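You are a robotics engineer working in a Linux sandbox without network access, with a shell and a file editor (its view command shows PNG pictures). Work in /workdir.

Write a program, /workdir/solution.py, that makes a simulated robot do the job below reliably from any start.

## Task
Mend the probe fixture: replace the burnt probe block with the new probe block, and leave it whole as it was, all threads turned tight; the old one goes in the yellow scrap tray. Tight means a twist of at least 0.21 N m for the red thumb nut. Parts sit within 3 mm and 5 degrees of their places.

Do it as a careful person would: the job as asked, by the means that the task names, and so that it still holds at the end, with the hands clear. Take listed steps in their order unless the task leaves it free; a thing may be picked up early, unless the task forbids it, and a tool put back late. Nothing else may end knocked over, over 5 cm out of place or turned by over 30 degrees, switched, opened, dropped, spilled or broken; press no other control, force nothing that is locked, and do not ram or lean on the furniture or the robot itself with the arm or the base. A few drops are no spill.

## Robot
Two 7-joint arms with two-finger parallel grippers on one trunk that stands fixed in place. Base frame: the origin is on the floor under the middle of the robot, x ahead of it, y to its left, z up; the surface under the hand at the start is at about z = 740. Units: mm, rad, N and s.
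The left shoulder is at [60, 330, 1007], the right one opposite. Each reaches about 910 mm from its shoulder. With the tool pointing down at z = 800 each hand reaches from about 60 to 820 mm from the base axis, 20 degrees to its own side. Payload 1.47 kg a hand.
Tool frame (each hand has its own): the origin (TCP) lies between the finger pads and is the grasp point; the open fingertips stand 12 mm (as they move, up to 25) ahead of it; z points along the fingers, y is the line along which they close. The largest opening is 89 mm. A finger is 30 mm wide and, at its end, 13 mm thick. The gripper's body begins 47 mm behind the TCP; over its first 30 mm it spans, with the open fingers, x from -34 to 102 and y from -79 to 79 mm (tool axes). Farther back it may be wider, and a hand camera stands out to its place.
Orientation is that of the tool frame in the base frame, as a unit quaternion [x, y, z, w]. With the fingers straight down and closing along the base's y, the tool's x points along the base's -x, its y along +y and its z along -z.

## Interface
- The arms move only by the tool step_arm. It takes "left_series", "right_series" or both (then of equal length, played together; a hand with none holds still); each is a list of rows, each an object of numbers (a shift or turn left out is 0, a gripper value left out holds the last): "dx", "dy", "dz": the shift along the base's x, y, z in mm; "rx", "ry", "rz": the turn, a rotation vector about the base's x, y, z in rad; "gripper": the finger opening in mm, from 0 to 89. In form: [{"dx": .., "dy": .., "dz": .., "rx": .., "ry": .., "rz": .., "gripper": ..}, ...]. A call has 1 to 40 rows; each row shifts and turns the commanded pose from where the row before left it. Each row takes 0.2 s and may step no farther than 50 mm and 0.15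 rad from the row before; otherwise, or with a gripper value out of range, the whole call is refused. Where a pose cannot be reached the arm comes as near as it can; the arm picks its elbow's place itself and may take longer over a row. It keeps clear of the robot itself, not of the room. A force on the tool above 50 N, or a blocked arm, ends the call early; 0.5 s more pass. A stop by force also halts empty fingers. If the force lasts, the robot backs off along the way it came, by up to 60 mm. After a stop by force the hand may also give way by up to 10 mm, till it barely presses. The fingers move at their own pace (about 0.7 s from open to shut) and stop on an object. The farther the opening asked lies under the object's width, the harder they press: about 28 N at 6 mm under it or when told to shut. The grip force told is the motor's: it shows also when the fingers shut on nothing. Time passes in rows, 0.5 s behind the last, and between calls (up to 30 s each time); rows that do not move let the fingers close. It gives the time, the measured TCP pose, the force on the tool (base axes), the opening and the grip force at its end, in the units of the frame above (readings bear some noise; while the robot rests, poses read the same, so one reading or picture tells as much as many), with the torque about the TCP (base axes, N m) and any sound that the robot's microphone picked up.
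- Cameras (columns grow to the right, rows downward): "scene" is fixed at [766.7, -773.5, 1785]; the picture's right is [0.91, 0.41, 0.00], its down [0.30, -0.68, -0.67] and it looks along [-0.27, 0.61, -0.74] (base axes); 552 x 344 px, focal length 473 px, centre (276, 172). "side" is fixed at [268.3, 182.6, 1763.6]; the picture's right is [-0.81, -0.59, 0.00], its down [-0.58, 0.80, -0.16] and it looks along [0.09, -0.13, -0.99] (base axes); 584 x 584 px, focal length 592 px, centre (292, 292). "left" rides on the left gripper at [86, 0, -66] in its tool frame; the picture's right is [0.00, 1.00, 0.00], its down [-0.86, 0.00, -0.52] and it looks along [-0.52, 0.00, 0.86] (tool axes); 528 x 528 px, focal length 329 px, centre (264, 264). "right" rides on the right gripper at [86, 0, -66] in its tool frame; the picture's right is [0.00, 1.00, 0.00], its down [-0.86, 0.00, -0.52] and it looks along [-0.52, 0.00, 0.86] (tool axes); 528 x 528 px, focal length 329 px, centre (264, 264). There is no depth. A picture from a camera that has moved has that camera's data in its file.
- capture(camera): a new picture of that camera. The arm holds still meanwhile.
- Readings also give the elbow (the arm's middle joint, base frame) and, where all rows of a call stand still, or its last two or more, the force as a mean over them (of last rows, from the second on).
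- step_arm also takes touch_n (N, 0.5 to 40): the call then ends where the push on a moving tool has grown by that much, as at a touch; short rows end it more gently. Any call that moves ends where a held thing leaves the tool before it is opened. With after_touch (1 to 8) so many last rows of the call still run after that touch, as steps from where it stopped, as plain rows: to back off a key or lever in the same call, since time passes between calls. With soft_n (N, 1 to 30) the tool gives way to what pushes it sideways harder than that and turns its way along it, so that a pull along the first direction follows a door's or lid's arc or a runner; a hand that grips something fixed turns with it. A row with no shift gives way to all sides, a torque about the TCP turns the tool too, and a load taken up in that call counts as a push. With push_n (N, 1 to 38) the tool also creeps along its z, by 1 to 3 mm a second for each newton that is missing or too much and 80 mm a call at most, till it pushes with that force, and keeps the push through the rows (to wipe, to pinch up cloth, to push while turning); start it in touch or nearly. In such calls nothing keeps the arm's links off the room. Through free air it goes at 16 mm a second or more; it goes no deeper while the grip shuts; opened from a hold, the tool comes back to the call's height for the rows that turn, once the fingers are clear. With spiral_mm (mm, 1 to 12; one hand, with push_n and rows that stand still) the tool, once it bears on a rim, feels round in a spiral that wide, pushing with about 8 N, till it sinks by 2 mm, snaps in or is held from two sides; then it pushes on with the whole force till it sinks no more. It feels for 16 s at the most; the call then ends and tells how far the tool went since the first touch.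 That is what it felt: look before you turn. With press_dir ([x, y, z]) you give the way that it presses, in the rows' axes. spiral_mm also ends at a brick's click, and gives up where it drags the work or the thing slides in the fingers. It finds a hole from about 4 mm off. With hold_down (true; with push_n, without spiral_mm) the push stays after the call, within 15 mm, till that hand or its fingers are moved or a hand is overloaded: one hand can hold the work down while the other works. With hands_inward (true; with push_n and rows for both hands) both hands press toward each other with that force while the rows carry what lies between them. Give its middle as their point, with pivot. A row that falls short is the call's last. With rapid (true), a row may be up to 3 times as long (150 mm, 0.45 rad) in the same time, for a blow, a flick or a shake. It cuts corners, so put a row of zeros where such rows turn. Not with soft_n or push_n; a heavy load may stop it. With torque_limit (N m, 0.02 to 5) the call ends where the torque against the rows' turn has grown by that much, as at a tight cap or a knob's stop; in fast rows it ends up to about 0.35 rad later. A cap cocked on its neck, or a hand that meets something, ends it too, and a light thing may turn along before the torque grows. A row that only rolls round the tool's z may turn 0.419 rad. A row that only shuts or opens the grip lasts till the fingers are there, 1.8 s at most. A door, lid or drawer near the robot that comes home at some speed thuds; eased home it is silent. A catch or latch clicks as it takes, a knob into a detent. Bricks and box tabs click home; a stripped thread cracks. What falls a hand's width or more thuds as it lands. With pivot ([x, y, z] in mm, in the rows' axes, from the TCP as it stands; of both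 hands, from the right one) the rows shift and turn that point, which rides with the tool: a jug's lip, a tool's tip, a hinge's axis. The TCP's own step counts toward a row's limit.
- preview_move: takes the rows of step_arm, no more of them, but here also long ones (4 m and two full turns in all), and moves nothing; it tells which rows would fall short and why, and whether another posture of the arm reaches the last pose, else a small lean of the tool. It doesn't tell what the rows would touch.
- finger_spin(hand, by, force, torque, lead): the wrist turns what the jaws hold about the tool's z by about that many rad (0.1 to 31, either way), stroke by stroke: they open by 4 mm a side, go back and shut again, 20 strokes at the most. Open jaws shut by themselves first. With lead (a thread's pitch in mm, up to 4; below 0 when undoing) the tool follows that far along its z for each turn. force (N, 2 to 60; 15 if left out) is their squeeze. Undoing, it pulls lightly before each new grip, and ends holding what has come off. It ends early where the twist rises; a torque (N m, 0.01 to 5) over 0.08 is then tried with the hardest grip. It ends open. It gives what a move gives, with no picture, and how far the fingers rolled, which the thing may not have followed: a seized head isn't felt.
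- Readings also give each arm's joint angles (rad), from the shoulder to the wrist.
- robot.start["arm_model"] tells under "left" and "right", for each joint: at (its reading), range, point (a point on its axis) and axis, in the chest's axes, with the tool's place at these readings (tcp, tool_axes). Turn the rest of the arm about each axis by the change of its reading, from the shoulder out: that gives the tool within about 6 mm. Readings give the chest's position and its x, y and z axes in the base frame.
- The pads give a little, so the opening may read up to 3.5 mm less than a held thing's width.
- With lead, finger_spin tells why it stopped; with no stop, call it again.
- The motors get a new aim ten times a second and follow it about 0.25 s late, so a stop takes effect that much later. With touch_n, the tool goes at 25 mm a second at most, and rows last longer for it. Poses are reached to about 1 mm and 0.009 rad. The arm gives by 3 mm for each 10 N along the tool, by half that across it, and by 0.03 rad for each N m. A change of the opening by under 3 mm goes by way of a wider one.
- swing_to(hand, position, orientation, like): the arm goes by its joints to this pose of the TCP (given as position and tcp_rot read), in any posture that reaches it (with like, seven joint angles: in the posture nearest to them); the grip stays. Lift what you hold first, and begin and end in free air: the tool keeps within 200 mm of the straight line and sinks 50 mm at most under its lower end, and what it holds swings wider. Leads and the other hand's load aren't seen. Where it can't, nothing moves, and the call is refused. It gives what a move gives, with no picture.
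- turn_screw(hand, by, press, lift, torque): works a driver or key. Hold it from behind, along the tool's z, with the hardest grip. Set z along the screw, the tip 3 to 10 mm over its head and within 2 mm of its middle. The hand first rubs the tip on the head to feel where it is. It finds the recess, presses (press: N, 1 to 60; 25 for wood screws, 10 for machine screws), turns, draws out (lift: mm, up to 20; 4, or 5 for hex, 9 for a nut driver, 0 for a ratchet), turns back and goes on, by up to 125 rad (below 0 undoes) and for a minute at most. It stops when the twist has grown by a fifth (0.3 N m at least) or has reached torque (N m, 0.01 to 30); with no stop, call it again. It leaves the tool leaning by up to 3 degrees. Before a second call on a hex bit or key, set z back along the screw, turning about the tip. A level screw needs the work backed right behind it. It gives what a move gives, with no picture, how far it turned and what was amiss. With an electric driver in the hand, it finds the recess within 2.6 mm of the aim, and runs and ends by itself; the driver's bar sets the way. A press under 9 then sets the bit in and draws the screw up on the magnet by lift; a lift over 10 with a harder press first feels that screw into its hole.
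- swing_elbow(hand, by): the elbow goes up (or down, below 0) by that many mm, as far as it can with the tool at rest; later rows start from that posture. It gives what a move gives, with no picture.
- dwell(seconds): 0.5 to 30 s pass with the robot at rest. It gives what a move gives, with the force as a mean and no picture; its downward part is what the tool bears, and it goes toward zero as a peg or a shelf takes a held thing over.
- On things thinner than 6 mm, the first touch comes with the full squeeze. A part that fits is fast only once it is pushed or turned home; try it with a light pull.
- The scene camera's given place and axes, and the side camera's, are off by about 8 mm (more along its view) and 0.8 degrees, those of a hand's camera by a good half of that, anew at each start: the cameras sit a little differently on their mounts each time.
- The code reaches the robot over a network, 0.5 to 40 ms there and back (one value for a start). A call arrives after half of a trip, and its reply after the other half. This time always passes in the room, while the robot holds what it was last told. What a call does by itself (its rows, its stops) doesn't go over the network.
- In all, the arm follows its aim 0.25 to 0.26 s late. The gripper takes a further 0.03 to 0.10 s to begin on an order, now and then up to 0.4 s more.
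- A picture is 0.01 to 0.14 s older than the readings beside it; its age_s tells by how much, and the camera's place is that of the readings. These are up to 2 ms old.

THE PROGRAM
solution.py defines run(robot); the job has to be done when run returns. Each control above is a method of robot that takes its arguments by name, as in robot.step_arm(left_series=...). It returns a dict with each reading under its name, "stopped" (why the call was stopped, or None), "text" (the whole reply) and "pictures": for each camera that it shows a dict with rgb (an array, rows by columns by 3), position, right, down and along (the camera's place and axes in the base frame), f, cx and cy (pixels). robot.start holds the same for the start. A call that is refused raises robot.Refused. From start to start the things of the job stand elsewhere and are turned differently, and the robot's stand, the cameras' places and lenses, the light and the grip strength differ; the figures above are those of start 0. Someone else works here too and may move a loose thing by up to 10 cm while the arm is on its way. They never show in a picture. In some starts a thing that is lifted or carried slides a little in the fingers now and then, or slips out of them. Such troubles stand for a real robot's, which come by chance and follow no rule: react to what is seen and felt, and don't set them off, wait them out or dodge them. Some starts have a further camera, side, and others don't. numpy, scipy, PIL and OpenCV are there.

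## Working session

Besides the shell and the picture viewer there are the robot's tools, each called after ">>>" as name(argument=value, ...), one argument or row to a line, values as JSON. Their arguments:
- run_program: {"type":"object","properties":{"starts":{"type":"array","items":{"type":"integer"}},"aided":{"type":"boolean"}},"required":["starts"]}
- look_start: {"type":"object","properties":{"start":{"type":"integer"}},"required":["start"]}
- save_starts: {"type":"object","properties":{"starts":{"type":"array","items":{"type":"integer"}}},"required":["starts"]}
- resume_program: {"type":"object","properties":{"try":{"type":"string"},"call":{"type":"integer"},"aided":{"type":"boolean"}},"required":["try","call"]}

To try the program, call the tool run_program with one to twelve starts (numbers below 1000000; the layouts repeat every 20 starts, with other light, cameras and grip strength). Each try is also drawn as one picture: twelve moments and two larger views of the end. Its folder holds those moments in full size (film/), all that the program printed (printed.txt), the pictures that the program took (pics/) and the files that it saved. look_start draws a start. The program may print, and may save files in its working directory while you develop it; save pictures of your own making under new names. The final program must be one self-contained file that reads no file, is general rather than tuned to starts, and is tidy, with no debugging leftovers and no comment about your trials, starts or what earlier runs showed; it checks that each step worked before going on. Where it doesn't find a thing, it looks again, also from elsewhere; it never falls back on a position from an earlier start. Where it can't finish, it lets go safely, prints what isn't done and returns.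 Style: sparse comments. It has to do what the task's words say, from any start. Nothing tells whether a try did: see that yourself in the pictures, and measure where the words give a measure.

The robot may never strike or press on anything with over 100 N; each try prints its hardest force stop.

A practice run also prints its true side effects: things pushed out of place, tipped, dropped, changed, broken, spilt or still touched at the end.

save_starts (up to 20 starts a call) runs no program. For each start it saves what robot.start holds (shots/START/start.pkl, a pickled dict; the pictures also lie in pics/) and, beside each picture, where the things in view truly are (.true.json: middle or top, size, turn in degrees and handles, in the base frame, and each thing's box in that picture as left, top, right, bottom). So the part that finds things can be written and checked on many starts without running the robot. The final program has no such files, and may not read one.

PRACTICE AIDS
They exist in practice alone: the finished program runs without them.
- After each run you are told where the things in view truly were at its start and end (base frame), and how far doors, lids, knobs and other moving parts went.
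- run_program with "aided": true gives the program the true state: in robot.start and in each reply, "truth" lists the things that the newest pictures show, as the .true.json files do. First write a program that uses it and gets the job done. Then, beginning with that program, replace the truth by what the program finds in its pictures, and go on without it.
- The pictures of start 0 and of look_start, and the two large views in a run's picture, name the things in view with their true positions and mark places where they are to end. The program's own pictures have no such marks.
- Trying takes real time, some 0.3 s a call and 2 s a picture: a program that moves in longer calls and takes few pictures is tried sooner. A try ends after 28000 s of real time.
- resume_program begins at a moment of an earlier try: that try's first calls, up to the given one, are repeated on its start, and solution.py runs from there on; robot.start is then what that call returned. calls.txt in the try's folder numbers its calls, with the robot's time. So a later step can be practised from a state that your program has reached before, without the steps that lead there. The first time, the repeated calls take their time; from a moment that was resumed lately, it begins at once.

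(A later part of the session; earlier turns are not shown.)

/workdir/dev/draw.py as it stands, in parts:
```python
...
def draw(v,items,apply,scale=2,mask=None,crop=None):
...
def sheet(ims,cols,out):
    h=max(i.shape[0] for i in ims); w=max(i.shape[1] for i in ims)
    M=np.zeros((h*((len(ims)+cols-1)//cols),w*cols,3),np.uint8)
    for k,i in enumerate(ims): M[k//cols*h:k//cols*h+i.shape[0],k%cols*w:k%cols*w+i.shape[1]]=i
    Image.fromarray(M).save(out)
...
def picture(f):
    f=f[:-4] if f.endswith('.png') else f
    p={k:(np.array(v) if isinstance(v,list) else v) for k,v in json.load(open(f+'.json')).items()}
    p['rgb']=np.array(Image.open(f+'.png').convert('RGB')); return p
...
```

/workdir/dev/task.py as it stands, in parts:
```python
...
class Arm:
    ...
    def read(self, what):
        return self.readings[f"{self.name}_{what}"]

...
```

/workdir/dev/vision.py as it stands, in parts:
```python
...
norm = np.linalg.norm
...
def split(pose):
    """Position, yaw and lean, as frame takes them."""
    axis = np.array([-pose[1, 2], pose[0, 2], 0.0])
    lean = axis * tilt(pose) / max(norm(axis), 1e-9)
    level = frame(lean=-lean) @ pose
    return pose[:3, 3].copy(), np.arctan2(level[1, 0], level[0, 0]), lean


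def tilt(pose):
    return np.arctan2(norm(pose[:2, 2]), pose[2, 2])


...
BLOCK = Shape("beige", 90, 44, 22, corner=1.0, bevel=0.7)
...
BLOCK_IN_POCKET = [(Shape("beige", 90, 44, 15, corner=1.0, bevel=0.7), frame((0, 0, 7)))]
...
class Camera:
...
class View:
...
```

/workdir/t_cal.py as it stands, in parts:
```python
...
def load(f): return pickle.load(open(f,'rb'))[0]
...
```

>>> run_program(
  starts=[22,23,24,25,26,27],
)

```text
start 22: the program ran to its end; ended at 678 s after 344 calls; force stops 0; side effects: none; picture: runs/016_start22/film.png
truly, at the start (base frame, mm): new probe block middle [475.0, 231.0, 758.0], turned 127.0 degrees; guard plate middle [547.0, 20.0, 817.0], turned -90.0 degrees; red thumb nut middle [547.0, 92.0, 832.0], turned -90.0 degrees; red thumb nut middle [547.0, -52.0, 832.0], turned -90.0 degrees; burnt probe block middle [547.0, 20.0, 808.0], turned -90.0 degrees; scrap tray top [547.0, -260.0, 744.0], turned -90.0 degrees; yellow scrap tray middle [547.0, -260.0, 754.0], turned -90.0 degrees
truly, at the end (base frame, mm): new probe block middle [547.0, 20.0, 808.0], turned -90.0 degrees; guard plate middle [546.0, 20.0, 817.0], turned -90.0 degrees; red thumb nut middle [547.0, 92.0, 832.0], turned -145.0 degrees; red thumb nut middle [547.0, -52.0, 832.0], turned -133.0 degrees; burnt probe block middle [548.0, -261.0, 762.0], turned -90.0 degrees; scrap tray top [547.0, -260.0, 744.0], turned -90.0 degrees; blue power relay middle [597.0, -460.0, 755.0], turned -78.0 degrees; yellow scrap tray middle [547.0, -260.0, 754.0], turned -90.0 degrees
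d bears again, or is held from two sides; the commanded pose is now the measured one']
348   gap 0.18 [-0.4 -0.6] [1.0, 0.3, 0.2]
352   track new block [546.7 18.0 789.9 y90.3 t0.6] 0.96
352 == refit the guard plate elbows 1249.00 1272.80
352   grasp guard plate [0.0 0.0 24.0 y0.0 t0.0] 0.52 -1.58
360   track guard plate [646.8 338.4 740.1 y90.2 t0.1] 1.00
367   track guard plate [646.7 338.5 739.9 y90.2 t0.0] 1.00
369   holds guard plate [0.2 0.0 -25.1 y0.0 t0.0] 56.00 22.70
379   in hand [0.3 -0.2 -25.2 y-0.1 t0.1] 1.00
387   gap -0.19 [-1.1 -0. ] [0.2, 0.2, -0.3]
387   gap -0.19 [-1.1 -0. ] [0.2, 0.2, -0.3]
390   track guard plate [546.2 19.2 812.4 y90.0 t0.2] 0.99
390 == screw the first nut tight elbows 1248.50 1272.80
390   grasp thumb nut [0.0 0.0 30.0 y90.1 t0.0] 0.58 0.42
395   track thumb nut [600.0 91.4 790.0 y89.9 t0.0] 1.00
401   track thumb nut [599.7 91.5 790.0 y90.2 t0.0] 0.95
403   holds thumb nut [1.0 0.0 -30.2 y0.0 t0.1] 27.50 22.10
407   in hand [0.7 0.7 -30.5 y-0.0 t0.1] 0.95
412   gap -0.62 [-0.  0.] [0.2, 0.9, 0.4]
412   gap -0.62 [-0.  0.] [0.2, 0.9, 0.4]
416   track thumb nut [547.0 91.3 828.2 y89.9 t0.1] 0.99
431   pull -2.90 0.00 27.90
490   torque stop at stroke 8 0.80
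503   spin 0.34 1 41.60 |fingers rolled: 0.017|strokes: 2|stopped: the twist at the wrist rose to the torque asked for
522   spin 0.34 1 41.40 |fingers rolled: 2.007|strokes: 3
536   spin 0.29 2 42.80 |fingers rolled: 0.035|strokes: 2|stopped: the twist at the wrist rose to the torque asked for
544   track thumb nut [546.9 91.4 822.1 y90.1 t0.1] 1.00
544 == screw the second nut tight elbows 1266.60 1272.80
544   grasp thumb nut [0.0 0.0 30.0 y90.1 t0.0] 0.87 0.62
548   track thumb nut [599.6 -52.8 790.1 y88.9 t0.0] 1.00
553   track thumb nut [599.6 -52.8 789.9 y89.1 t0.0] 1.00
555   holds thumb nut [-0.5 0.0 -30.4 y0.0 t0.2] 27.70 22.20
560   in hand [0.1 0.6 -30.0 y-0.0 t0.1] 0.98
564   gap -0.12 [-0.5  0.3] [0.3, -0.1, 0.1]
564   gap -0.12 [-0.5  0.3] [0.3, -0.1, 0.1]
568   track thumb nut [547.3 -52.7 828.5 y89.6 t0.1] 1.00
580   pull -2.90 0.00 27.40
640   torque stop at stroke 8 0.80
655   spin 0.34 1 41.20 |fingers rolled: 0.192|strokes: 2|stopped: the twist at the wrist rose to the torque asked for
668   spin 0.34 2 42.40 |fingers rolled: 0.297|strokes: 2|stopped: the twist at the wrist rose to the torque asked for
675   track thumb nut [547.0 -52.9 822.6 y90.1 t0.0] 1.00
The new block is fitted, both nuts are tight and the burnt block is in the scrap tray.

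start 23: the program ran to its end; ended at 792 s after 442 calls; force stops 0; side effects: none; picture: runs/016_start23/film.png
truly, at the start (base frame, mm): new probe block middle [517.0, 221.0, 758.0], turned 176.0 degrees; guard plate middle [397.0, 20.0, 817.0], turned -90.0 degrees; red thumb nut middle [397.0, 92.0, 832.0], turned -90.0 degrees; red thumb nut middle [397.0, -52.0, 832.0], turned -90.0 degrees; burnt probe block middle [397.0, 20.0, 808.0], turned -90.0 degrees; scrap tray top [397.0, -260.0, 744.0], turned -90.0 degrees; yellow scrap tray middle [397.0, -260.0, 754.0], turned -90.0 degrees; blue power relay middle [447.0, -460.0, 755.0], turned -78.0 degrees; leaflet middle [739.0, 29.0, 873.0], turned -92.0 degrees
truly, at the end (base frame, mm): new probe block middle [397.0, 20.0, 808.0], turned -90.0 degrees; guard plate middle [396.0, 21.0, 817.0], turned -90.0 degrees; red thumb nut middle [397.0, 92.0, 832.0], turned -97.0 degrees; red thumb nut middle [397.0, -52.0, 832.0], turned 133.0 degrees; burnt probe block middle [397.0, -261.0, 762.0], turned -89.0 degrees; scrap tray top [397.0, -260.0, 744.0], turned -90.0 degrees; blue power relay middle [447.0, -460.0, 755.0], turned -78.0 degrees; yellow scrap tray middle [397.0, -260.0, 754.0], turned -90.0 degrees
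rack guard plate [326.0 281.1 740.5 y90.7 t0.1] 1.00
494   holds guard plate [0.6 0.0 -24.6 y0.0 t0.1] 56.20 22.30
503   in hand [0.8 1.0 -24.8 y-0.1 t0.1] 1.01
507   gap 21.70 [-0.1 -0.9] [-0.1, 0.4, -0.6]
516   spiral ['chest axes: [[1.0, 0.0, 0.0], [0.0, 1.0, 0.0], [0.0, 0.0, 1.0]]', 'stopped in row 2 (left hand): it sank and bears again, or is held from two sides; the commanded pose is now the measured one']
516   gap 0.19 [-1.6  1.1] [0.6, -0.2, -0.1]
519   track guard plate [395.7 20.8 812.5 y90.1 t0.2] 0.99
519 == screw the first nut tight elbows 1297.10 1145.50
519   grasp thumb nut [0.0 0.0 30.0 y90.1 t0.0] 0.11 0.55
524   track thumb nut [447.0 91.9 790.4 y90.2 t0.0] 1.00
530   track thumb nut [447.0 91.8 790.4 y89.7 t0.0] 0.90
532   holds thumb nut [0.8 0.0 -29.2 y0.0 t0.2] 27.50 19.60
536   in hand [0.9 -0.2 -29.4 y-0.0 t0.3] 0.93
542   gap -0.44 [-0.   0.2] [-0.9, 0.4, 0.6]
542   gap -0.44 [-0.   0.2] [-0.9, 0.4, 0.6]
545   track thumb nut [396.1 92.2 828.3 y89.9 t0.4] 1.00
557   pull 0.60 0.00 27.50
616   torque stop at stroke 8 0.80
630   spin 0.34 1 41.10 |fingers rolled: 0.017|strokes: 2|stopped: the twist at the wrist rose to the torque asked for
644   spin 0.34 2 42.60 |fingers rolled: 0.035|strokes: 2|stopped: the twist at the wrist rose to the torque asked for
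650   track thumb nut [396.4 92.3 822.4 y90.1 t0.0] 1.00
650 == screw the second nut tight elbows 1302.50 1149.40
650   grasp thumb nut [0.0 0.0 30.0 y90.3 t0.0] 0.41 0.78
655   track thumb nut [448.7 -51.4 790.4 y90.5 t0.0] 1.00
660   track thumb nut [448.7 -51.5 790.3 y88.0 t0.1] 0.99
662   holds thumb nut [0.6 0.0 -30.4 y0.0 t0.1] 27.40 17.00
667   in hand [0.5 0.1 -30.5 y-0.0 t0.0] 0.85
670   gap 4.11 [ 0.6 -0.2] [-0.9, -0.4, 0.4]
678   spiral ['chest axes: [[1.0, 0.0, 0.0], [0.0, 1.0, 0.0], [0.0, 0.0, 1.0]]', 'stopped in row 2 (left hand): it sank and bears again, or is held from two sides; the commanded pose is now the measured one']
678   gap -0.50 [-0.2  0.2] [0.3, -0.5, -0.4]
682   track thumb nut [396.6 -51.9 829.3 y90.5 t0.1] 1.00
695   pull -5.00 0.00 28.20
754   torque stop at stroke 8 0.80
768   spin 0.34 1 41.70 |fingers rolled: 0.035|strokes: 2|stopped: the twist at the wrist rose to the torque asked for
782   spin 0.34 2 41.10 |fingers rolled: 0.035|strokes: 2|stopped: the twist at the wrist rose to the torque asked for
788   track thumb nut [396.5 -51.9 823.2 y90.1 t0.0] 1.00
The new block is fitted, both nuts are tight and the burnt block is in the scrap tray.

start 24: the program ran to its end; ended at 698 s after 361 calls; force stops 0; side effects: none; picture: runs/016_start24/film.png
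truly, at the start (base frame, mm): new probe block middle [686.0, 257.0, 758.0], turned -89.0 degrees; guard plate middle [547.0, 20.0, 817.0], turned -90.0 degrees; red thumb nut middle [547.0, 92.0, 832.0], turned -90.0 degrees; red thumb nut middle [547.0, -52.0, 832.0], turned -90.0 degrees; burnt probe block middle [547.0, 20.0, 808.0], turned -90.0 degrees; scrap tray top [547.0, -260.0, 744.0], turned -90.0 degrees; yellow scrap tray middle [547.0, -260.0, 754.0], turned -90.0 degrees
truly, at the end (base frame, mm): new probe block middle [547.0, 21.0, 808.0], turned -90.0 degrees; guard plate middle [548.0, 20.0, 817.0], turned -90.0 degrees; red thumb nut middle [547.0, 92.0, 832.0], turned -114.0 degrees; red thumb nut middle [547.0, -52.0, 832.0], turned -129.0 degrees; burnt probe block middle [548.0, -261.0, 762.0], turned -90.0 degrees; scrap tray top [547.0, -260.0, 744.0], turned -90.0 degrees; blue power relay middle [597.0, -460.0, 755.0], turned -78.0 degrees; yellow scrap tray middle [547.0, -260.0, 754.0], turned -90.0 degrees
d one']
367   gap 0.09 [0.2 0.2] [-0.4, 0.1, 0.0]
371   track new block [548.2 20.1 791.1 y90.2 t0.7] 0.99
371 == refit the guard plate elbows 1247.30 1269.50
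371   grasp guard plate [0.0 0.0 24.0 y0.0 t0.0] 0.52 -1.59
376   track guard plate [507.8 341.1 740.5 y90.2 t0.0] 1.00
381   track guard plate [507.8 340.8 740.5 y90.2 t0.1] 1.00
383   holds guard plate [-0.7 0.0 -24.7 y0.0 t0.4] 55.90 21.60
393   in hand [-0.8 -0.6 -25.1 y0.0 t0.6] 0.99
401   gap 0.14 [ 0.6 -0.2] [-0.7, 0.1, 0.8]
401   gap 0.14 [ 0.6 -0.2] [-0.7, 0.1, 0.8]
405   track guard plate [548.3 20.2 812.6 y90.2 t0.2] 0.98
405 == screw the first nut tight elbows 1248.30 1269.50
405   grasp thumb nut [0.0 0.0 30.0 y90.1 t0.0] 0.08 0.42
411   track thumb nut [601.2 93.1 790.5 y89.9 t0.0] 1.00
417   track thumb nut [600.8 93.0 790.6 y88.8 t0.0] 0.93
418   holds thumb nut [0.9 0.0 -29.4 y0.0 t0.0] 27.60 20.20
423   in hand [0.8 0.1 -29.9 y-0.0 t0.0] 0.89
427   gap 3.99 [ 0.6 -0.2] [0.3, -0.5, 0.2]
444   spiral ['chest position: [-0.5, -0.2, 1007.1]', 'chest axes: [[1.0, 0.0, 0.0004], [0.0, 1.0, 0.0001], [-0.0004, -0.0001, 1.0]]']
444   gap -5.20 [ 2.5 -0.4] [-7.1, -1.7, 11.7]
448   track thumb nut [547.6 92.1 828.5 y90.7 t0.3] 1.00
462   pull -0.40 0.00 27.80
522   torque stop at stroke 8 0.80
537   spin 0.34 1 41.00 |fingers rolled: 0.017|strokes: 2|stopped: the twist at the wrist rose to the torque asked for
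550   spin 0.34 2 42.20 |fingers rolled: 0.192|strokes: 2|stopped: the twist at the wrist rose to the torque asked for
557   track thumb nut [547.6 92.1 822.5 y90.1 t0.0] 1.00
557 == screw the second nut tight elbows 1270.40 1269.50
557   grasp thumb nut [0.0 0.0 30.0 y90.2 t0.0] 0.62 0.62
562   track thumb nut [600.5 -51.6 790.5 y88.3 t0.0] 1.00
569   track thumb nut [600.2 -51.7 790.4 y85.3 t0.1] 0.94
570   holds thumb nut [1.7 0.0 -29.7 y0.0 t0.2] 27.70 20.40
575   in hand [1.8 -0.2 -29.6 y-0.0 t0.2] 0.91
580   gap 0.11 [-0.6 -0.2] [-0.5, 0.0, 0.5]
580   gap 0.11 [-0.6 -0.2] [-0.5, 0.0, 0.5]
584   track thumb nut [548.1 -52.2 829.2 y90.7 t0.1] 1.00
598   pull 0.70 0.00 27.00
658   torque stop at stroke 8 0.80
674   spin 0.34 1 42.30 |fingers rolled: 0.541|strokes: 2|stopped: the twist at the wrist rose to the torque asked for
687   spin 0.34 2 42.30 |fingers rolled: 0.017|strokes: 2|stopped: the twist at the wrist rose to the torque asked for
694   track thumb nut [547.7 -51.9 823.1 y90.1 t0.1] 1.00
The new block is fitted, both nuts are tight and the burnt block is in the scrap tray.

start 25: the program ran to its end; ended at 748 s after 412 calls; force stops 0; side effects: none; picture: runs/016_start25/film.png
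truly, at the start (base frame, mm): new probe block middle [491.0, 237.0, 758.0], turned -159.0 degrees; guard plate middle [397.0, -80.0, 817.0], turned -90.0 degrees; red thumb nut middle [397.0, -8.0, 832.0], turned -90.0 degrees; red thumb nut middle [397.0, -152.0, 832.0], turned -90.0 degrees; burnt probe block middle [397.0, -80.0, 808.0], turned -90.0 degrees; scrap tray top [397.0, -360.0, 744.0], turned -90.0 degrees; yellow scrap tray middle [397.0, -360.0, 754.0], turned -90.0 degrees; leaflet middle [697.0, -20.0, 873.0], turned -99.0 degrees
truly, at the end (base frame, mm): new probe block middle [397.0, -80.0, 808.0], turned -90.0 degrees; guard plate middle [397.0, -80.0, 817.0], turned -90.0 degrees; red thumb nut middle [397.0, -8.0, 832.0], turned -94.0 degrees; red thumb nut middle [397.0, -152.0, 832.0], turned -86.0 degrees; burnt probe block middle [401.0, -360.0, 762.0], turned -90.0 degrees; scrap tray top [397.0, -360.0, 744.0], turned -90.0 degrees; blue power relay middle [447.0, -560.0, 755.0], turned -78.0 degrees; yellow scrap tray middle [397.0, -360.0, 754.0], turned -90.0 degrees
0.0 t0.0] [357.2 -40.2 771.5 y168.5 t8.4] 0.26 True
458   candidate thumb nut [629.9 -137.0 740.1 y0.0 t0.0] [630.3 -139.7 737.4 y176.9 t13.1] 0.25 True
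458   candidate thumb nut [749.9 33.0 740.1 y0.0 t0.0] [748.7 34.6 737.6 y22.5 t31.8] 0.62 False
458 found thumb nut [450.1 -7.1 791.5 y174.6 t0.0]
458   grasp thumb nut [0.0 0.0 30.0 y5.3 t0.0] 0.14 0.71
464   track thumb nut [450.7 -7.2 791.1 y174.4 t0.1] 1.00
469   track thumb nut [450.2 -6.9 790.6 y-179.6 t0.1] 0.93
471   holds thumb nut [1.9 0.0 -31.8 y0.0 t0.2] 27.70 27.20
476   in hand [2.0 -0.4 -32.0 y0.0 t0.1] 0.89
480   gap 4.79 [ 0.6 -0.8] [-0.6, 1.2, 0.0]
488   spiral ['head pan, tilt: [-0.194, 1.011]', 'stopped in row 2 (left hand): it sank and bears again, or is held from two sides; the commanded pose is now the measured one']
488   gap -0.44 [-0.5 -0.2] [0.2, -0.2, 0.9]
492   track thumb nut [396.1 -7.5 828.1 y89.5 t0.2] 1.00
505   pull 0.30 0.10 27.20
566   torque stop at stroke 8 0.80
581   spin 0.34 1 41.20 |head pan, tilt: [-0.194, 1.011]|fingers rolled: 0.471|strokes: 2|stopped: the twist at the wrist rose to the torque asked for
594   spin 0.34 2 41.10 |head pan, tilt: [-0.194, 1.011]|fingers rolled: 0.017|strokes: 2|stopped: the twist at the wrist rose to the torque asked for
601   track thumb nut [396.5 -7.5 822.2 y89.9 t0.0] 1.00
601 == screw the second nut tight elbows 1291.80 1266.80
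601   grasp thumb nut [0.0 0.0 30.0 y60.2 t0.0] 0.32 0.37
605   track thumb nut [449.2 -151.1 790.3 y92.0 t0.0] 1.00
611   track thumb nut [449.3 -151.0 790.4 y93.2 t0.1] 0.97
613   holds thumb nut [-0.9 0.0 -31.7 y0.0 t0.0] 27.80 27.30
617   in hand [-0.3 0.0 -31.5 y-0.0 t0.1] 0.85
622   gap 5.14 [ 0.4 -1.2] [1.0, -0.3, -0.2]
628   spiral ['head pan, tilt: [-0.194, 1.011]', 'stopped in row 2 (left hand): it sank and bears again, or is held from two sides; the commanded pose is now the measured one']
628   gap 0.05 [ 1.5 -0.3] [0.8, 0.7, 1.2]
632   track thumb nut [396.7 -151.8 829.2 y90.1 t0.2] 1.00
645   pull 1.70 0.00 28.00
708   torque stop at stroke 8 0.80
724   spin 0.34 1 41.20 |head pan, tilt: [-0.194, 1.011]|fingers rolled: 0.541|strokes: 2|stopped: the twist at the wrist rose to the torque asked for
738   spin 0.34 2 42.60 |head pan, tilt: [-0.194, 1.011]|fingers rolled: 0.035|strokes: 2|stopped: the twist at the wrist rose to the torque asked for
745   track thumb nut [396.3 -151.7 822.9 y90.0 t0.1] 1.00
The new block is fitted, both nuts are tight and the burnt block is in the scrap tray.

start 26: the program ran to its end; ended at 721 s after 376 calls; force stops 0; side effects: none; picture: runs/016_start26/film.png
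truly, at the start (base frame, mm): new probe block middle [596.0, -6.0, 758.0], turned 141.0 degrees; guard plate middle [447.0, 20.0, 817.0], turned -90.0 degrees; red thumb nut middle [447.0, 92.0, 832.0], turned -90.0 degrees; red thumb nut middle [447.0, -52.0, 832.0], turned -90.0 degrees; burnt probe block middle [447.0, 20.0, 808.0], turned -90.0 degrees; scrap tray top [447.0, -260.0, 744.0], turned -90.0 degrees; yellow scrap tray middle [447.0, -260.0, 754.0], turned -90.0 degrees; blue power relay middle [497.0, -460.0, 755.0], turned -78.0 degrees; leaflet middle [769.0, -27.0, 873.0], turned -92.0 degrees
truly, at the end (base frame, mm): new probe block middle [447.0, 20.0, 808.0], turned -90.0 degrees; guard plate middle [447.0, 20.0, 817.0], turned -90.0 degrees; red thumb nut middle [447.0, 92.0, 832.0], turned -111.0 degrees; red thumb nut middle [447.0, -52.0, 832.0], turned -132.0 degrees; burnt probe block middle [447.0, -252.0, 762.0], turned -90.0 degrees; scrap tray top [447.0, -260.0, 744.0], turned -90.0 degrees; blue power relay middle [497.0, -460.0, 755.0], turned -78.0 degrees; yellow scrap tray middle [447.0, -260.0, 754.0], turned -90.0 degrees
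guard plate [391.3 284.9 740.2 y0.0 t0.0] [390.1 279.9 741.5 y179.6 t0.5] 0.34 True
401   candidate guard plate [538.3 284.9 740.2 y0.0 t0.0] [539.1 279.2 740.4 y179.9 t1.8] 0.41 True
401 found guard plate [466.1 279.5 740.8 y179.8 t0.1]
401   grasp guard plate [0.0 0.0 24.0 y0.0 t0.0] 0.20 0.12
408   track guard plate [466.4 279.1 739.7 y179.8 t0.2] 1.00
413   track guard plate [466.5 279.3 739.8 y179.8 t0.3] 0.88
414   holds guard plate [-0.1 0.0 -23.9 y0.0 t0.3] 56.00 22.70
423   in hand [0.7 -0.4 -23.8 y0.2 t0.2] 1.01
429   gap 0.42 [0.5 0.1] [0.4, -0.1, -1.2]
429   gap 0.42 [0.5 0.1] [0.4, -0.1, -1.2]
432   track guard plate [447.3 20.7 812.1 y90.1 t0.2] 0.99
432 == screw the first nut tight elbows 1287.10 1273.70
432   grasp thumb nut [0.0 0.0 30.0 y90.2 t0.0] 0.85 0.50
437   track thumb nut [500.0 92.9 790.1 y90.0 t0.0] 1.00
443   track thumb nut [499.9 92.8 789.9 y91.3 t0.0] 0.80
445   holds thumb nut [-1.6 0.0 -29.9 y0.0 t0.2] 27.50 28.10
449   in hand [-1.4 -0.5 -29.8 y0.0 t0.2] 0.88
455   gap -0.60 [-0.2 -0.1] [-0.2, 0.6, 0.2]
455   gap -0.60 [-0.2 -0.1] [-0.2, 0.6, 0.2]
459   track thumb nut [447.0 92.9 828.4 y89.7 t0.2] 1.00
472   pull -0.20 0.00 27.30
534   torque stop at stroke 8 0.80
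548   spin 0.34 1 41.30 |fingers rolled: 0.367|strokes: 2|stopped: the twist at the wrist rose to the torque asked for
559   spin 0.34 1 40.80 |fingers rolled: 2.007|strokes: 2
573   spin 0.29 2 41.20 |fingers rolled: 0.017|strokes: 2|stopped: the twist at the wrist rose to the torque asked for
580   track thumb nut [447.1 92.7 822.1 y90.2 t0.0] 1.00
580 == screw the second nut tight elbows 1298.80 1273.70
580   grasp thumb nut [0.0 0.0 30.0 y89.9 t0.0] 0.89 0.72
584   track thumb nut [499.7 -52.3 790.0 y90.1 t0.0] 1.00
590   track thumb nut [499.5 -52.5 790.2 y90.1 t0.1] 1.00
592   holds thumb nut [0.4 0.0 -30.5 y0.0 t0.2] 28.00 27.30
597   in hand [0.7 -0.3 -30.3 y0.0 t0.2] 0.84
602   gap -0.35 [-0.1 -0.1] [0.1, 0.8, 0.8]
602   gap -0.35 [-0.1 -0.1] [0.1, 0.8, 0.8]
606   track thumb nut [447.5 -51.2 828.7 y90.6 t0.2] 1.00
620   pull 0.20 0.10 28.10
683   torque stop at stroke 8 0.80
698   spin 0.34 1 42.30 |fingers rolled: 0.541|strokes: 2|stopped: the twist at the wrist rose to the torque asked for
711   spin 0.34 2 42.50 |fingers rolled: 0.017|strokes: 2|stopped: the twist at the wrist rose to the torque asked for
718   track thumb nut [447.4 -51.5 822.4 y90.1 t0.1] 1.00
The new block is fitted, both nuts are tight and the burnt block is in the scrap tray.

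start 27: the program ran to its end; ended at 723 s after 364 calls; force stops 0; side effects: none; picture: runs/016_start27/film.png
truly, at the start (base frame, mm): new probe block middle [522.0, 127.0, 758.0], turned 121.0 degrees; guard plate middle [397.0, -80.0, 817.0], turned -90.0 degrees; red thumb nut middle [397.0, -8.0, 832.0], turned -90.0 degrees; red thumb nut middle [397.0, -152.0, 832.0], turned -90.0 degrees; burnt probe block middle [397.0, -80.0, 808.0], turned -90.0 degrees; scrap tray top [397.0, -360.0, 744.0], turned -90.0 degrees; yellow scrap tray middle [397.0, -360.0, 754.0], turned -90.0 degrees
truly, at the end (base frame, mm): new probe block middle [397.0, -80.0, 808.0], turned -90.0 degrees; guard plate middle [398.0, -79.0, 817.0], turned -90.0 degrees; red thumb nut middle [397.0, -8.0, 832.0], turned -95.0 degrees; red thumb nut middle [397.0, -152.0, 832.0], turned -83.0 degrees; burnt probe block middle [398.0, -360.0, 762.0], turned -90.0 degrees; scrap tray top [397.0, -360.0, 744.0], turned -90.0 degrees; blue power relay middle [447.0, -560.0, 755.0], turned -78.0 degrees; yellow scrap tray middle [397.0, -360.0, 754.0], turned -90.0 degrees
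.0 24.0 y0.0 t0.0] 0.39 -1.28
388   track guard plate [356.0 241.5 739.9 y90.1 t0.2] 1.00
392   track guard plate [356.0 241.4 740.1 y90.1 t0.0] 0.99
394   holds guard plate [0.3 0.0 -23.3 y0.0 t0.0] 55.90 21.80
403   in hand [0.3 0.1 -23.5 y0.1 t0.0] 1.00
411   gap 0.01 [0.3 0.4] [-0.7, -1.1, 0.0]
411   gap 0.01 [0.3 0.4] [-0.7, -1.1, 0.0]
415   track guard plate [397.4 -80.2 812.0 y90.0 t0.2] 0.99
415 == screw the first nut tight elbows 1268.40 1257.30
415   grasp thumb nut [0.0 0.0 30.0 y90.1 t0.0] 0.39 0.72
420   track thumb nut [448.8 -8.9 790.0 y89.9 t0.0] 1.00
426   track thumb nut [448.5 -8.9 789.8 y89.2 t0.0] 0.95
428   holds thumb nut [1.2 0.0 -30.8 y0.0 t0.0] 28.20 28.00
432   in hand [1.3 0.5 -30.8 y-0.0 t0.1] 0.92
437   gap -0.36 [-0.2  0.1] [-1.1, 0.3, 0.3]
437   gap -0.36 [-0.2  0.1] [-1.1, 0.3, 0.3]
441   track thumb nut [396.8 -8.3 827.9 y89.9 t0.2] 1.00
454   pull -0.40 0.10 27.10
517   torque stop at stroke 8 0.80
536   spin 0.34 1 41.00 |fingers rolled: 1.065|strokes: 2|stopped: the twist at the wrist rose to the torque asked for
546   spin 0.34 1 41.60 |fingers rolled: 2.007|strokes: 2
560   spin 0.29 2 41.50 |fingers rolled: 0.035|strokes: 2|stopped: the twist at the wrist rose to the torque asked for
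567   track thumb nut [397.1 -8.3 822.3 y90.2 t0.0] 1.00
567 == screw the second nut tight elbows 1287.70 1257.30
567   grasp thumb nut [0.0 0.0 30.0 y90.2 t0.0] 0.68 0.89
572   track thumb nut [450.2 -151.6 790.0 y87.8 t0.0] 1.00
579   track thumb nut [449.8 -151.6 790.0 y88.5 t0.1] 1.00
581   holds thumb nut [-0.4 0.0 -30.6 y0.0 t0.1] 27.40 27.60
585   in hand [-0.3 0.4 -30.9 y-0.0 t0.1] 0.99
590   gap 4.44 [0.1 0.3] [0.0, -0.1, 0.3]
596   spiral ['chest axes: [[1.0, 0.0, 0.0], [0.0, 1.0, 0.0], [0.0, 0.0, 1.0]]', 'stopped in row 2 (left hand): it sank and bears again, or is held from two sides; the commanded pose is now the measured one']
596   gap -0.77 [-0.4  0.2] [0.9, 0.8, -0.2]
600   track thumb nut [397.1 -152.4 828.2 y90.2 t0.1] 1.00
613   pull 0.20 0.10 28.00
674   torque stop at stroke 8 0.80
686   spin 0.34 0 41.90 |fingers rolled: 2.007|strokes: 2
700   spin 0.34 1 42.60 |fingers rolled: 0.192|strokes: 2|stopped: the twist at the wrist rose to the torque asked for
712   spin 0.29 2 42.40 |fingers rolled: 0.192|strokes: 2|stopped: the twist at the wrist rose to the torque asked for
720   track thumb nut [396.9 -152.6 822.7 y90.2 t0.1] 1.00
The new block is fitted, both nuts are tight and the burnt block is in the scrap tray.
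```

```bash
cd /workdir && ls runs/016_start23 runs/016_start23/film; for s in 22 23 24 25 26 27; do echo == $s; grep -n "TROUBLE\|found\|spiral\|slid" runs/016_start$s/printed.txt | cut -c1-150; done; grep -v "candidate\|pull" runs/016_start23/printed.txt | cut -c1-170 | head -120
```

```text
runs/016_start23:
calls.txt
film
film.png
fits.pkl
pics
printed.txt
solution.py

runs/016_start23/film:
00_0s.png
01_29s.png
02_70s.png
03_103s.png
04_138s.png
05_175s.png
06_251s.png
07_313s.png
08_388s.png
09_486s.png
10_678s.png
11_792s.png
== 22
12:49 found new block [474.2 230.1 739.6 y-52.5 t0.1]
62:286 found scrap tray [548.6 -263.2 740.5 y90.3 t0.4]
68:308   slid? [3.2 0.4 -38.3 y-180.0 t2.0] 0.67
69:308   slid? [3.2 0.4 -38.3 y-180.0 t1.9] 0.64
70:308   slid? [3.2 0.4 -38.3 y-180.0 t1.9] 0.65
82:348   spiral ['chest axes: [[1.0, 0.0, 0.0], [0.0, 1.0, 0.0], [0.0, 0.0, 1.0]]', 'stopped in row 2 (left hand): it sank and bears again, or is held
== 23
12:48 found new block [516.9 221.2 739.6 y-3.3 t0.1]
88:338 found scrap tray [395.7 -256.4 741.2 y90.4 t0.1]
94:363   slid? [-0.7 -0.9 -34.4 y-180.0 t4.3] 0.48
95:363   slid? [-0.5 -0.9 -34.7 y-180.0 t4.1] 0.47
96:363   slid? [-0.6 -0.9 -34.6 y-180.0 t4.2] 0.48
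100:368 TROUBLE the burnt block did not go down into its place
102:372   slid? [-0.0 -1.3 -34.6 y179.9 t4.2] 0.49
103:372   slid? [1.0 -1.7 -35.8 y180.0 t3.1] 0.52
104:372   slid? [-1.7 -1.0 -38.4 y-179.8 t11.3] 0.43
108:376 TROUBLE the burnt block did not go down into its place
110:381   slid? [0.1 -1.6 -35.0 y179.8 t4.1] 0.49
111:381   slid? [0.5 -1.7 -35.5 y179.8 t3.7] 0.51
112:381   slid? [0.4 -1.7 -35.3 y179.8 t3.8] 0.51
116:385 TROUBLE the burnt block did not go down into its place
118:390   slid? [-0.3 -1.7 -34.8 y179.7 t4.4] 0.58
119:390   slid? [0.2 -1.8 -35.5 y179.8 t3.9] 0.51
120:390   slid? [0.1 -1.8 -35.4 y179.8 t4.1] 0.52
124:394 TROUBLE the burnt block did not go down into its place
126:398   slid? [0.1 -1.8 -35.0 y179.6 t4.2] 0.57
127:398   slid? [1.1 -2.1 -35.9 y179.7 t3.0] 0.57
128:398   slid? [0.8 -2.0 -35.6 y179.7 t3.3] 0.55
140:449   spiral ['chest axes: [[1.0, 0.0, 0.0], [0.0, 1.0, 0.0], [0.0, 0.0, 1.0]]', 'stopped in row 2 (left hand): it sank and bears again, or is hel
146:466 TROUBLE the fingers did not get round the guard plate
152:477 found guard plate [326.4 281.3 740.8 y90.8 t0.1]
159:516   spiral ['chest axes: [[1.0, 0.0, 0.0], [0.0, 1.0, 0.0], [0.0, 0.0, 1.0]]', 'stopped in row 2 (left hand): it sank and bears again, or is hel
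183:678   spiral ['chest axes: [[1.0, 0.0, 0.0], [0.0, 1.0, 0.0], [0.0, 0.0, 1.0]]', 'stopped in row 2 (left hand): it sank and bears again, or is hel
== 24
12:48 found new block [686.6 258.0 738.6 y91.2 t0.1]
62:282 found scrap tray [548.5 -261.5 739.4 y90.4 t0.4]
68:303   slid? [1.0 0.8 -33.1 y-180.0 t4.9] 0.59
69:303   slid? [1.1 0.8 -33.3 y-180.0 t4.7] 0.59
70:303   slid? [1.0 0.8 -33.2 y-180.0 t4.9] 0.58
84:331 found new block [588.4 279.2 739.9 y89.1 t0.0]
85:331 TROUBLE the new block was not where it had been
92:367   spiral ['chest axes: [[1.0, 0.0, 0.0], [0.0, 1.0, 0.0], [0.0, 0.0, 1.0]]', 'stopped in row 2 (left hand): it sank and bears again, or is held
111:444   spiral ['chest position: [-0.5, -0.2, 1007.1]', 'chest axes: [[1.0, 0.0, 0.0004], [0.0, 1.0, 0.0001], [-0.0004, -0.0001, 1.0]]']
== 25
12:46 found new block [491.2 237.2 740.7 y21.0 t0.1]
51:257 TROUBLE stopped in row 13 (left hand): the held thing left the tool; the commanded pose is now the measured one
57:269 found guard plate [402.5 16.2 795.3 y95.8 t23.9]
74:310 found scrap tray [397.5 -362.8 739.0 y90.2 t0.5]
80:331   slid? [2.8 -1.0 -34.6 y179.9 t3.1] 0.52
81:331   slid? [3.4 -1.1 -35.2 y-180.0 t2.5] 0.57
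82:331   slid? [3.2 -1.0 -35.0 y179.9 t2.8] 0.57
99:390 TROUBLE the fingers did not get round the guard plate
105:401 found guard plate [298.1 191.4 741.2 y90.3 t0.0]
117:447 TROUBLE the fingers did not get round the thumb nut
123:458 found thumb nut [450.1 -7.1 791.5 y174.6 t0.0]
130:488   spiral ['head pan, tilt: [-0.194, 1.011]', 'stopped in row 2 (left hand): it sank and bears again, or is held from two sides; the commanded 
145:628   spiral ['head pan, tilt: [-0.194, 1.011]', 'stopped in row 2 (left hand): it sank and bears again, or is held from two sides; the commanded 
== 26
12:45 found new block [596.2 -5.7 738.9 y-38.7 t0.0]
67:289 found scrap tray [447.3 -258.9 737.3 y90.2 t0.0]
73:315   slid? [4.2 0.2 -37.4 y180.0 t2.6] 0.78
85:368   spiral ['chest position: [0.2, -0.0, 1007.0]', 'chest axes: [[1.0, 0.0, -0.0001], [0.0, 1.0, 0.0002], [0.0001, -0.0002, 1.0]]']
93:387 TROUBLE stopped in row 9 (left hand): the held thing left the tool; the commanded pose is now the measured one
99:401 found guard plate [466.1 279.5 740.8 y179.8 t0.1]
== 27
12:49 found new block [522.5 126.7 738.9 y-58.3 t0.2]
62:284 found scrap tray [396.6 -360.1 741.5 y89.9 t0.6]
68:305   slid? [2.8 0.2 -36.1 y180.0 t1.8] 0.69
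69:305   slid? [2.9 0.3 -36.1 y180.0 t1.8] 0.69
70:305   slid? [0.1 0.0 -32.8 y-180.0 t4.6] 0.66
84:332 found new block [578.4 203.6 738.8 y-56.9 t0.1]
85:332 TROUBLE the new block was not where it had been
92:379   spiral ['chest position: [0.1, 0.0, 1007.1]', 'chest axes: [[1.0, 0.0, -0.0001], [0.0, 1.0, 0.0001], [0.0001, -0.0001, 1.0]]']
126:596   spiral ['chest axes: [[1.0, 0.0, 0.0], [0.0, 1.0, 0.0], [0.0, 0.0, 1.0]]', 'stopped in row 2 (left hand): it sank and bears again, or is hel
0 == find the fixture elbows 1297.00 1283.20
4 coarse [398.4 20.8 790.6 y90.8 t0.0] 0.82
19 calibrated [396.4 20.3 792.0 y90.1 t0.0] 0.94 [-0.1 -0.  -4.4 -0.2  0.3 -0.4]
36 touched -1.71 [396.5 20.1 790.3 y90.1 t0.0] 0.94 [ 0.  -0.5 -2.9 -0.   0.3 -0.4]
36 == find the new block elbows 1297.00 1233.70
48 found new block [516.9 221.2 739.6 y-3.3 t0.1]
48 == take off the first nut elbows 1300.40 1233.70
132   holds thumb nut [-0.1 0.0 -30.0 y0.0 t0.0] 27.70 20.50
133   in hand [0.3 -0.3 -30.0 y-0.0 t0.1] 0.91
138   in hand [0.9 -0.1 -29.9 y-0.0 t0.2] 0.87
142   gap 1.09 [-0.7 -0.3] [0.5, 0.8, 0.4]
142   gap 1.09 [-0.7 -0.3] [0.5, 0.8, 0.4]
146   track thumb nut [447.3 92.0 790.6 y90.1 t0.0] 1.01
146 == take off the second nut elbows 1293.90 1233.70
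232   holds thumb nut [0.1 0.0 -30.0 y0.0 t0.0] 27.10 16.60
233   in hand [0.6 -0.4 -29.6 y-0.0 t0.1] 0.91
239   in hand [1.1 0.1 -29.4 y-0.0 t0.1] 0.88
242   gap 0.40 [0.7 0.4] [0.3, -0.1, 0.8]
242   gap 0.40 [0.7 0.4] [0.3, -0.1, 0.8]
246   track thumb nut [448.7 -51.4 790.3 y89.8 t0.2] 1.00
246 == take off the guard plate elbows 1266.10 1233.70
246 spot [375.9 340.1 740.2 y90.1 t0.0] 376.61
246   grasp guard plate [0.0 0.0 24.0 y0.0 t0.0] 0.48 -0.82
252   track guard plate [396.5 20.2 812.5 y90.0 t0.2] 0.99
256   track guard plate [396.6 20.3 812.6 y90.1 t0.1] 0.98
257   holds guard plate [-0.0 0.0 -23.1 y0.0 t0.0] 55.80 22.50
267   in hand [-0.1 0.6 -23.2 y-0.0 t0.1] 1.01
271   gap 0.20 [0.5 1.9] [-0.4, 0.0, 2.9]
271   gap 0.20 [0.5 1.9] [-0.4, 0.0, 2.9]
275   track guard plate [376.4 342.5 740.7 y90.2 t0.2] 1.00
275 == put the burnt block in the scrap tray elbows 1304.70 1233.40
284 right camera 0.89 [-1.9 -5.4 -2.4 -1.2  0.9 -0.1]
338 found scrap tray [395.7 -256.4 741.2 y90.4 t0.1]
338   grasp burnt block [0.0 0.0 35.5 y180.0 t0.0] 0.43 -0.77
347   track burnt block [395.1 20.5 790.0 y90.2 t0.3] 0.93
353   track burnt block [394.3 20.6 790.1 y89.9 t0.5] 0.76
354   holds burnt block [-0.6 0.0 -36.5 y180.0 t0.4] 43.90 20.90
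363   in hand [-0.8 -0.2 -36.9 y180.0 t0.3] 0.13
363   slid? [-0.7 -0.9 -34.4 y-180.0 t4.3] 0.48
363   slid? [-0.5 -0.9 -34.7 y-180.0 t4.1] 0.47
363   slid? [-0.6 -0.9 -34.6 y-180.0 t4.2] 0.48
363   track scrap tray [395.4 -259.1 740.6 y90.3 t0.2] 0.83
368   gap 5.38 [-0.5 -1.3] [-0.3, -0.1, 0.5]
368   gap 5.38 [-0.5 -1.3] [-0.3, -0.1, 0.5]
368 TROUBLE the burnt block did not go down into its place
372   in hand [-0.3 -1.3 -34.3 y179.9 t4.4] 0.49
372   slid? [-0.0 -1.3 -34.6 y179.9 t4.2] 0.49
372   slid? [1.0 -1.7 -35.8 y180.0 t3.1] 0.52
372   slid? [-1.7 -1.0 -38.4 y-179.8 t11.3] 0.43
372   track scrap tray [395.4 -259.9 740.3 y90.3 t0.2] 0.82
376   gap 6.25 [-0.1  1.3] [0.0, 0.8, -0.1]
376   gap 6.25 [-0.1  1.3] [0.0, 0.8, -0.1]
376 TROUBLE the burnt block did not go down into its place
381   in hand [-0.4 -1.5 -34.5 y179.7 t4.4] 0.58
381   slid? [0.1 -1.6 -35.0 y179.8 t4.1] 0.49
381   slid? [0.5 -1.7 -35.5 y179.8 t3.7] 0.51
381   slid? [0.4 -1.7 -35.3 y179.8 t3.8] 0.51
381   track scrap tray [395.5 -260.0 740.1 y90.4 t0.1] 0.89
385   gap 5.08 [ 0.2 -0.9] [0.6, 0.3, -1.9]
385   gap 5.08 [ 0.2 -0.9] [0.6, 0.3, -1.9]
385 TROUBLE the burnt block did not go down into its place
390   in hand [-0.4 -1.7 -34.7 y179.7 t4.5] 0.59
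390   slid? [-0.3 -1.7 -34.8 y179.7 t4.4] 0.58
390   slid? [0.2 -1.8 -35.5 y179.8 t3.9] 0.51
390   slid? [0.1 -1.8 -35.4 y179.8 t4.1] 0.52
390   track scrap tray [395.5 -260.1 740.1 y90.3 t0.2] 0.87
394   gap 5.48 [-0.5  1. ] [0.1, -0.4, 0.7]
394   gap 5.48 [-0.5  1. ] [0.1, -0.4, 0.7]
394 TROUBLE the burnt block did not go down into its place
398   in hand [-0.3 -1.7 -34.6 y179.5 t4.5] 0.60
398   slid? [0.1 -1.8 -35.0 y179.6 t4.2] 0.57
398   slid? [1.1 -2.1 -35.9 y179.7 t3.0] 0.57
398   slid? [0.8 -2.0 -35.6 y179.7 t3.3] 0.55
398   track scrap tray [395.6 -260.0 740.1 y90.5 t0.3] 0.90
402   gap 4.95 [-0.6 -1.8] [0.3, -0.4, -0.1]
402   gap 4.95 [-0.6 -1.8] [0.3, -0.4, -0.1]
406   track burnt block [395.1 -263.3 742.0 y91.5 t2.0] 0.90
409 == fit the new block elbows 1261.80 1145.80
409   grasp new block [0.0 0.0 35.5 y180.0 t0.0] 1.60 0.18
414   track new block [516.4 220.9 740.6 y-3.3 t0.2] 1.00
420   track new block [516.6 220.6 740.8 y-3.4 t0.2] 0.86
422   holds new block [0.6 0.0 -35.3 y-180.0 t0.3] 44.00 22.10
430   in hand [0.1 -0.6 -35.4 y-180.0 t0.2] 0.89
435   gap 6.94 [-0.  -0.3] [2.2, -0.8, -1.4]
449   spiral ['chest axes: [[1.0, 0.0, 0.0], [0.0, 1.0, 0.0], [0.0, 0.0, 1.0]]', 'stopped in row 2 (left hand): it sank and bears again, or is held from two sides; the co
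449   gap 0.24 [-0.2  0.3] [-0.7, -1.3, -0.8]
453   track new block [396.1 19.7 790.3 y90.4 t1.0] 0.97
453 == refit the guard plate elbows 1296.70 1146.90
453   grasp guard plate [0.0 0.0 24.0 y0.0 t0.0] 0.49 -1.61
461   track guard plate [376.4 342.3 740.6 y90.2 t0.1] 1.00
466 TROUBLE the fingers did not get round the guard plate
477 found guard plate [326.4 281.3 740.8 y90.8 t0.1]
477   grasp guard plate [0.0 0.0 24.0 y0.0 t0.0] 0.44 -1.38
487   track guard plate [326.1 281.0 740.7 y90.7 t0.1] 1.00
492   track guard plate [326.0 281.1 740.5 y90.7 t0.1] 1.00
494   holds guard plate [0.6 0.0 -24.6 y0.0 t0.1] 56.20 22.30
503   in hand [0.8 1.0 -24.8 y-0.1 t0.1] 1.01
507   gap 21.70 [-0.1 -0.9] [-0.1, 0.4, -0.6]
516   spiral ['chest axes: [[1.0, 0.0, 0.0], [0.0, 1.0, 0.0], [0.0, 0.0, 1.0]]', 'stopped in row 2 (left hand): it sank and bears again, or is held from two sides; the co
516   gap 0.19 [-1.6  1.1] [0.6, -0.2, -0.1]
519   track guard plate [395.7 20.8 812.5 y90.1 t0.2] 0.99
519 == screw the first nut tight elbows 1297.10 1145.50
519   grasp thumb nut [0.0 0.0 30.0 y90.1 t0.0] 0.11 0.55
524   track thumb nut [447.0 91.9 790.4 y90.2 t0.0] 1.00
530   track thumb nut [447.0 91.8 790.4 y89.7 t0.0] 0.90
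532   holds thumb nut [0.8 0.0 -29.2 y0.0 t0.2] 27.50 19.60
536   in hand [0.9 -0.2 -29.4 y-0.0 t0.3] 0.93
542   gap -0.44 [-0.   0.2] [-0.9, 0.4, 0.6]
542   gap -0.44 [-0.   0.2] [-0.9, 0.4, 0.6]
545   track thumb nut [396.1 92.2 828.3 y89.9 t0.4] 1.00
616   torque stop at stroke 8 0.80
630   spin 0.34 1 41.10 |fingers rolled: 0.017|strokes: 2|stopped: the twist at the wrist rose to the torque asked for
644   spin 0.34 2 42.60 |fingers rolled: 0.035|strokes: 2|stopped: the twist at the wrist rose to the torque asked for
650   track thumb nut [396.4 92.3 822.4 y90.1 t0.0] 1.00
650 == screw the second nut tight elbows 1302.50 1149.40
650   grasp thumb nut [0.0 0.0 30.0 y90.3 t0.0] 0.41 0.78
655   track thumb nut [448.7 -51.4 790.4 y90.5 t0.0] 1.00
660   track thumb nut [448.7 -51.5 790.3 y88.0 t0.1] 0.99
662   holds thumb nut [0.6 0.0 -30.4 y0.0 t0.1] 27.40 17.00
667   in hand [0.5 0.1 -30.5 y-0.0 t0.0] 0.85
```

View /workdir/runs/016_start23/film.png

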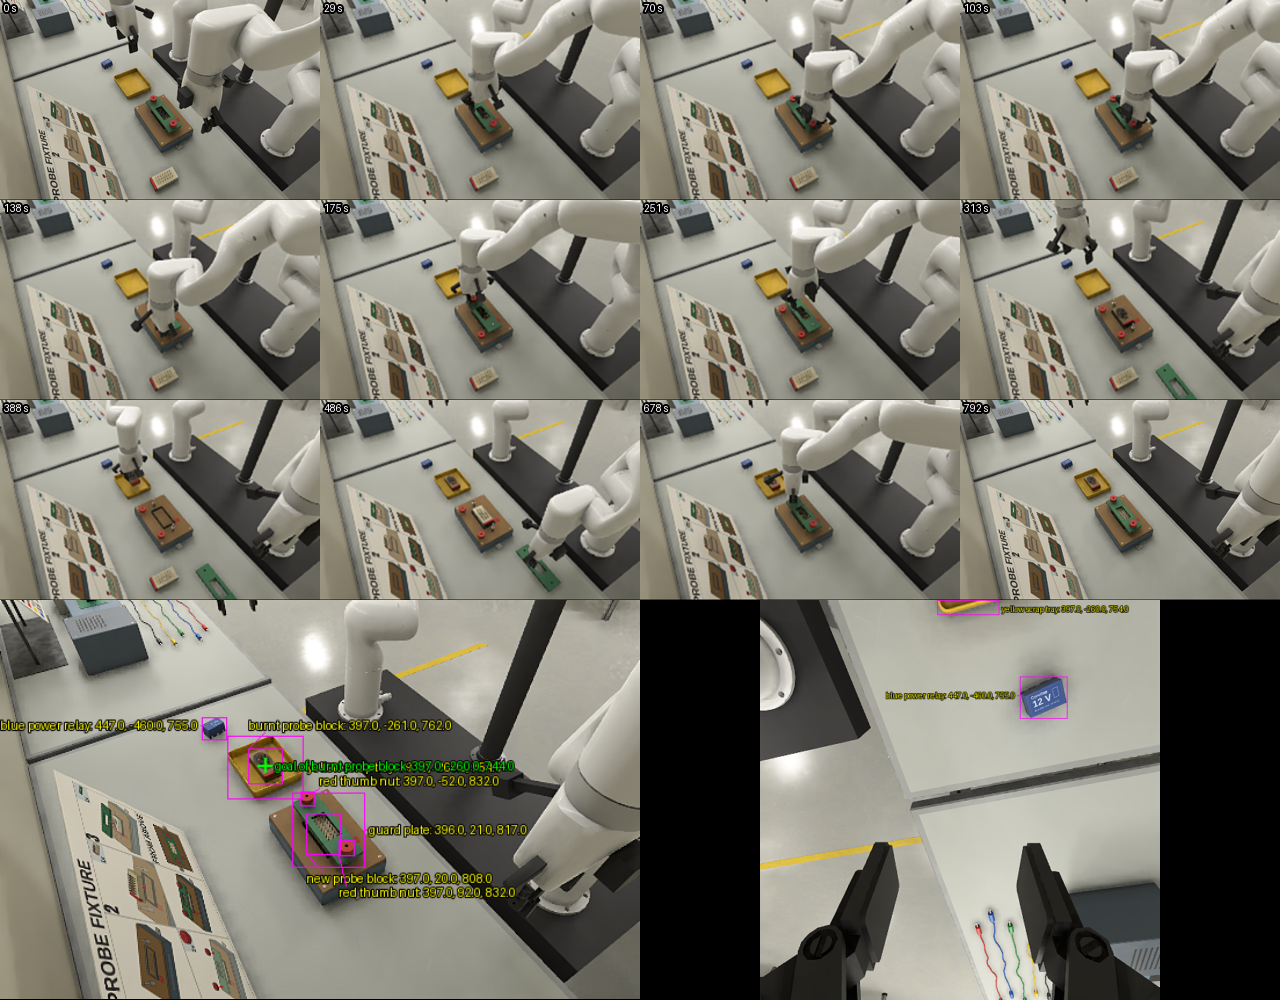

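```bash
cd /workdir && cat > dev/rec.py <<'E'
import sys,pickle,glob,json,numpy as np
sys.path.insert(0,'/workdir/dev')
from draw import *
ns={}
exec(open('/workdir/dev/vision.py').read()+open('/workdir/dev/task.py').read(),ns)
globals().update({k:v for k,v in ns.items() if not k.startswith('__')})
class Run:
    def __init__(s,name):
        s.dir=glob.glob('/workdir/runs/*%s'%name)[-1] if '_' not in name else '/workdir/runs/'+name
        s.fits=pickle.load(open(s.dir+'/fits.pkl','rb'))
        s.files=sorted(glob.glob(s.dir+'/pics/*left.png')+glob.glob(s.dir+'/pics/*right.png'))
        s.pos=np.array([json.load(open(f[:-4]+'.json'))['position'] for f in s.files])
    def file(s,key,after=0):
        d=np.linalg.norm(s.pos-key,axis=1); return s.files[int(d.argmin())]
    def views(s,r):
        out=[]
        cam=None
        for k in r['views']:
            p=picture(s.file(k))
            if cam is None: cam=Camera(p); cam.balance=r['balance']; cam.mount=r['mount'].copy()
            v=View(p,cam); v.file=s.file(k); out.append(v)
        return out
    def model(s,r): return [(BLOCK_IN_POCKET[0][0] if n=='POCKET' else ns[n],t) for n,t in r['model']]
def show(w): return "[%.1f %.1f %.1f y%.1f t%.1f]" % (*w[:3, 3], np.degrees(split(w)[1]), np.degrees(tilt(w)))
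E
cat > dev/t_hand.py <<'E'
from rec import *
ims=[]
for s in range(22,28):
    R=Run('016_start%d'%s)
    r=[r for r in R.fits if r['by']=='measure_hold' and r['model'][0][0]=='BLOCK'][0]
    v=R.views(r)[0]
    print(v.file,r['out'][1])
    ims.append(draw(v,[(BLOCK,r['pose'])],apply,2,'beige',(130,180,400,500)))
sheet(ims,3,'/workdir/my/hand_old.png')
E
cd dev && python3 t_hand.py
```

```text
/workdir/runs/016_start22/pics/199_right.png 0.5851063829787234
/workdir/runs/016_start23/pics/247_right.png 0.12903225806451613
/workdir/runs/016_start24/pics/198_right.png 0.22105263157894736
/workdir/runs/016_start25/pics/223_right.png 0.4888888888888889
/workdir/runs/016_start26/pics/208_right.png 0.5851063829787234
/workdir/runs/016_start27/pics/199_right.png 0.6111111111111112
```

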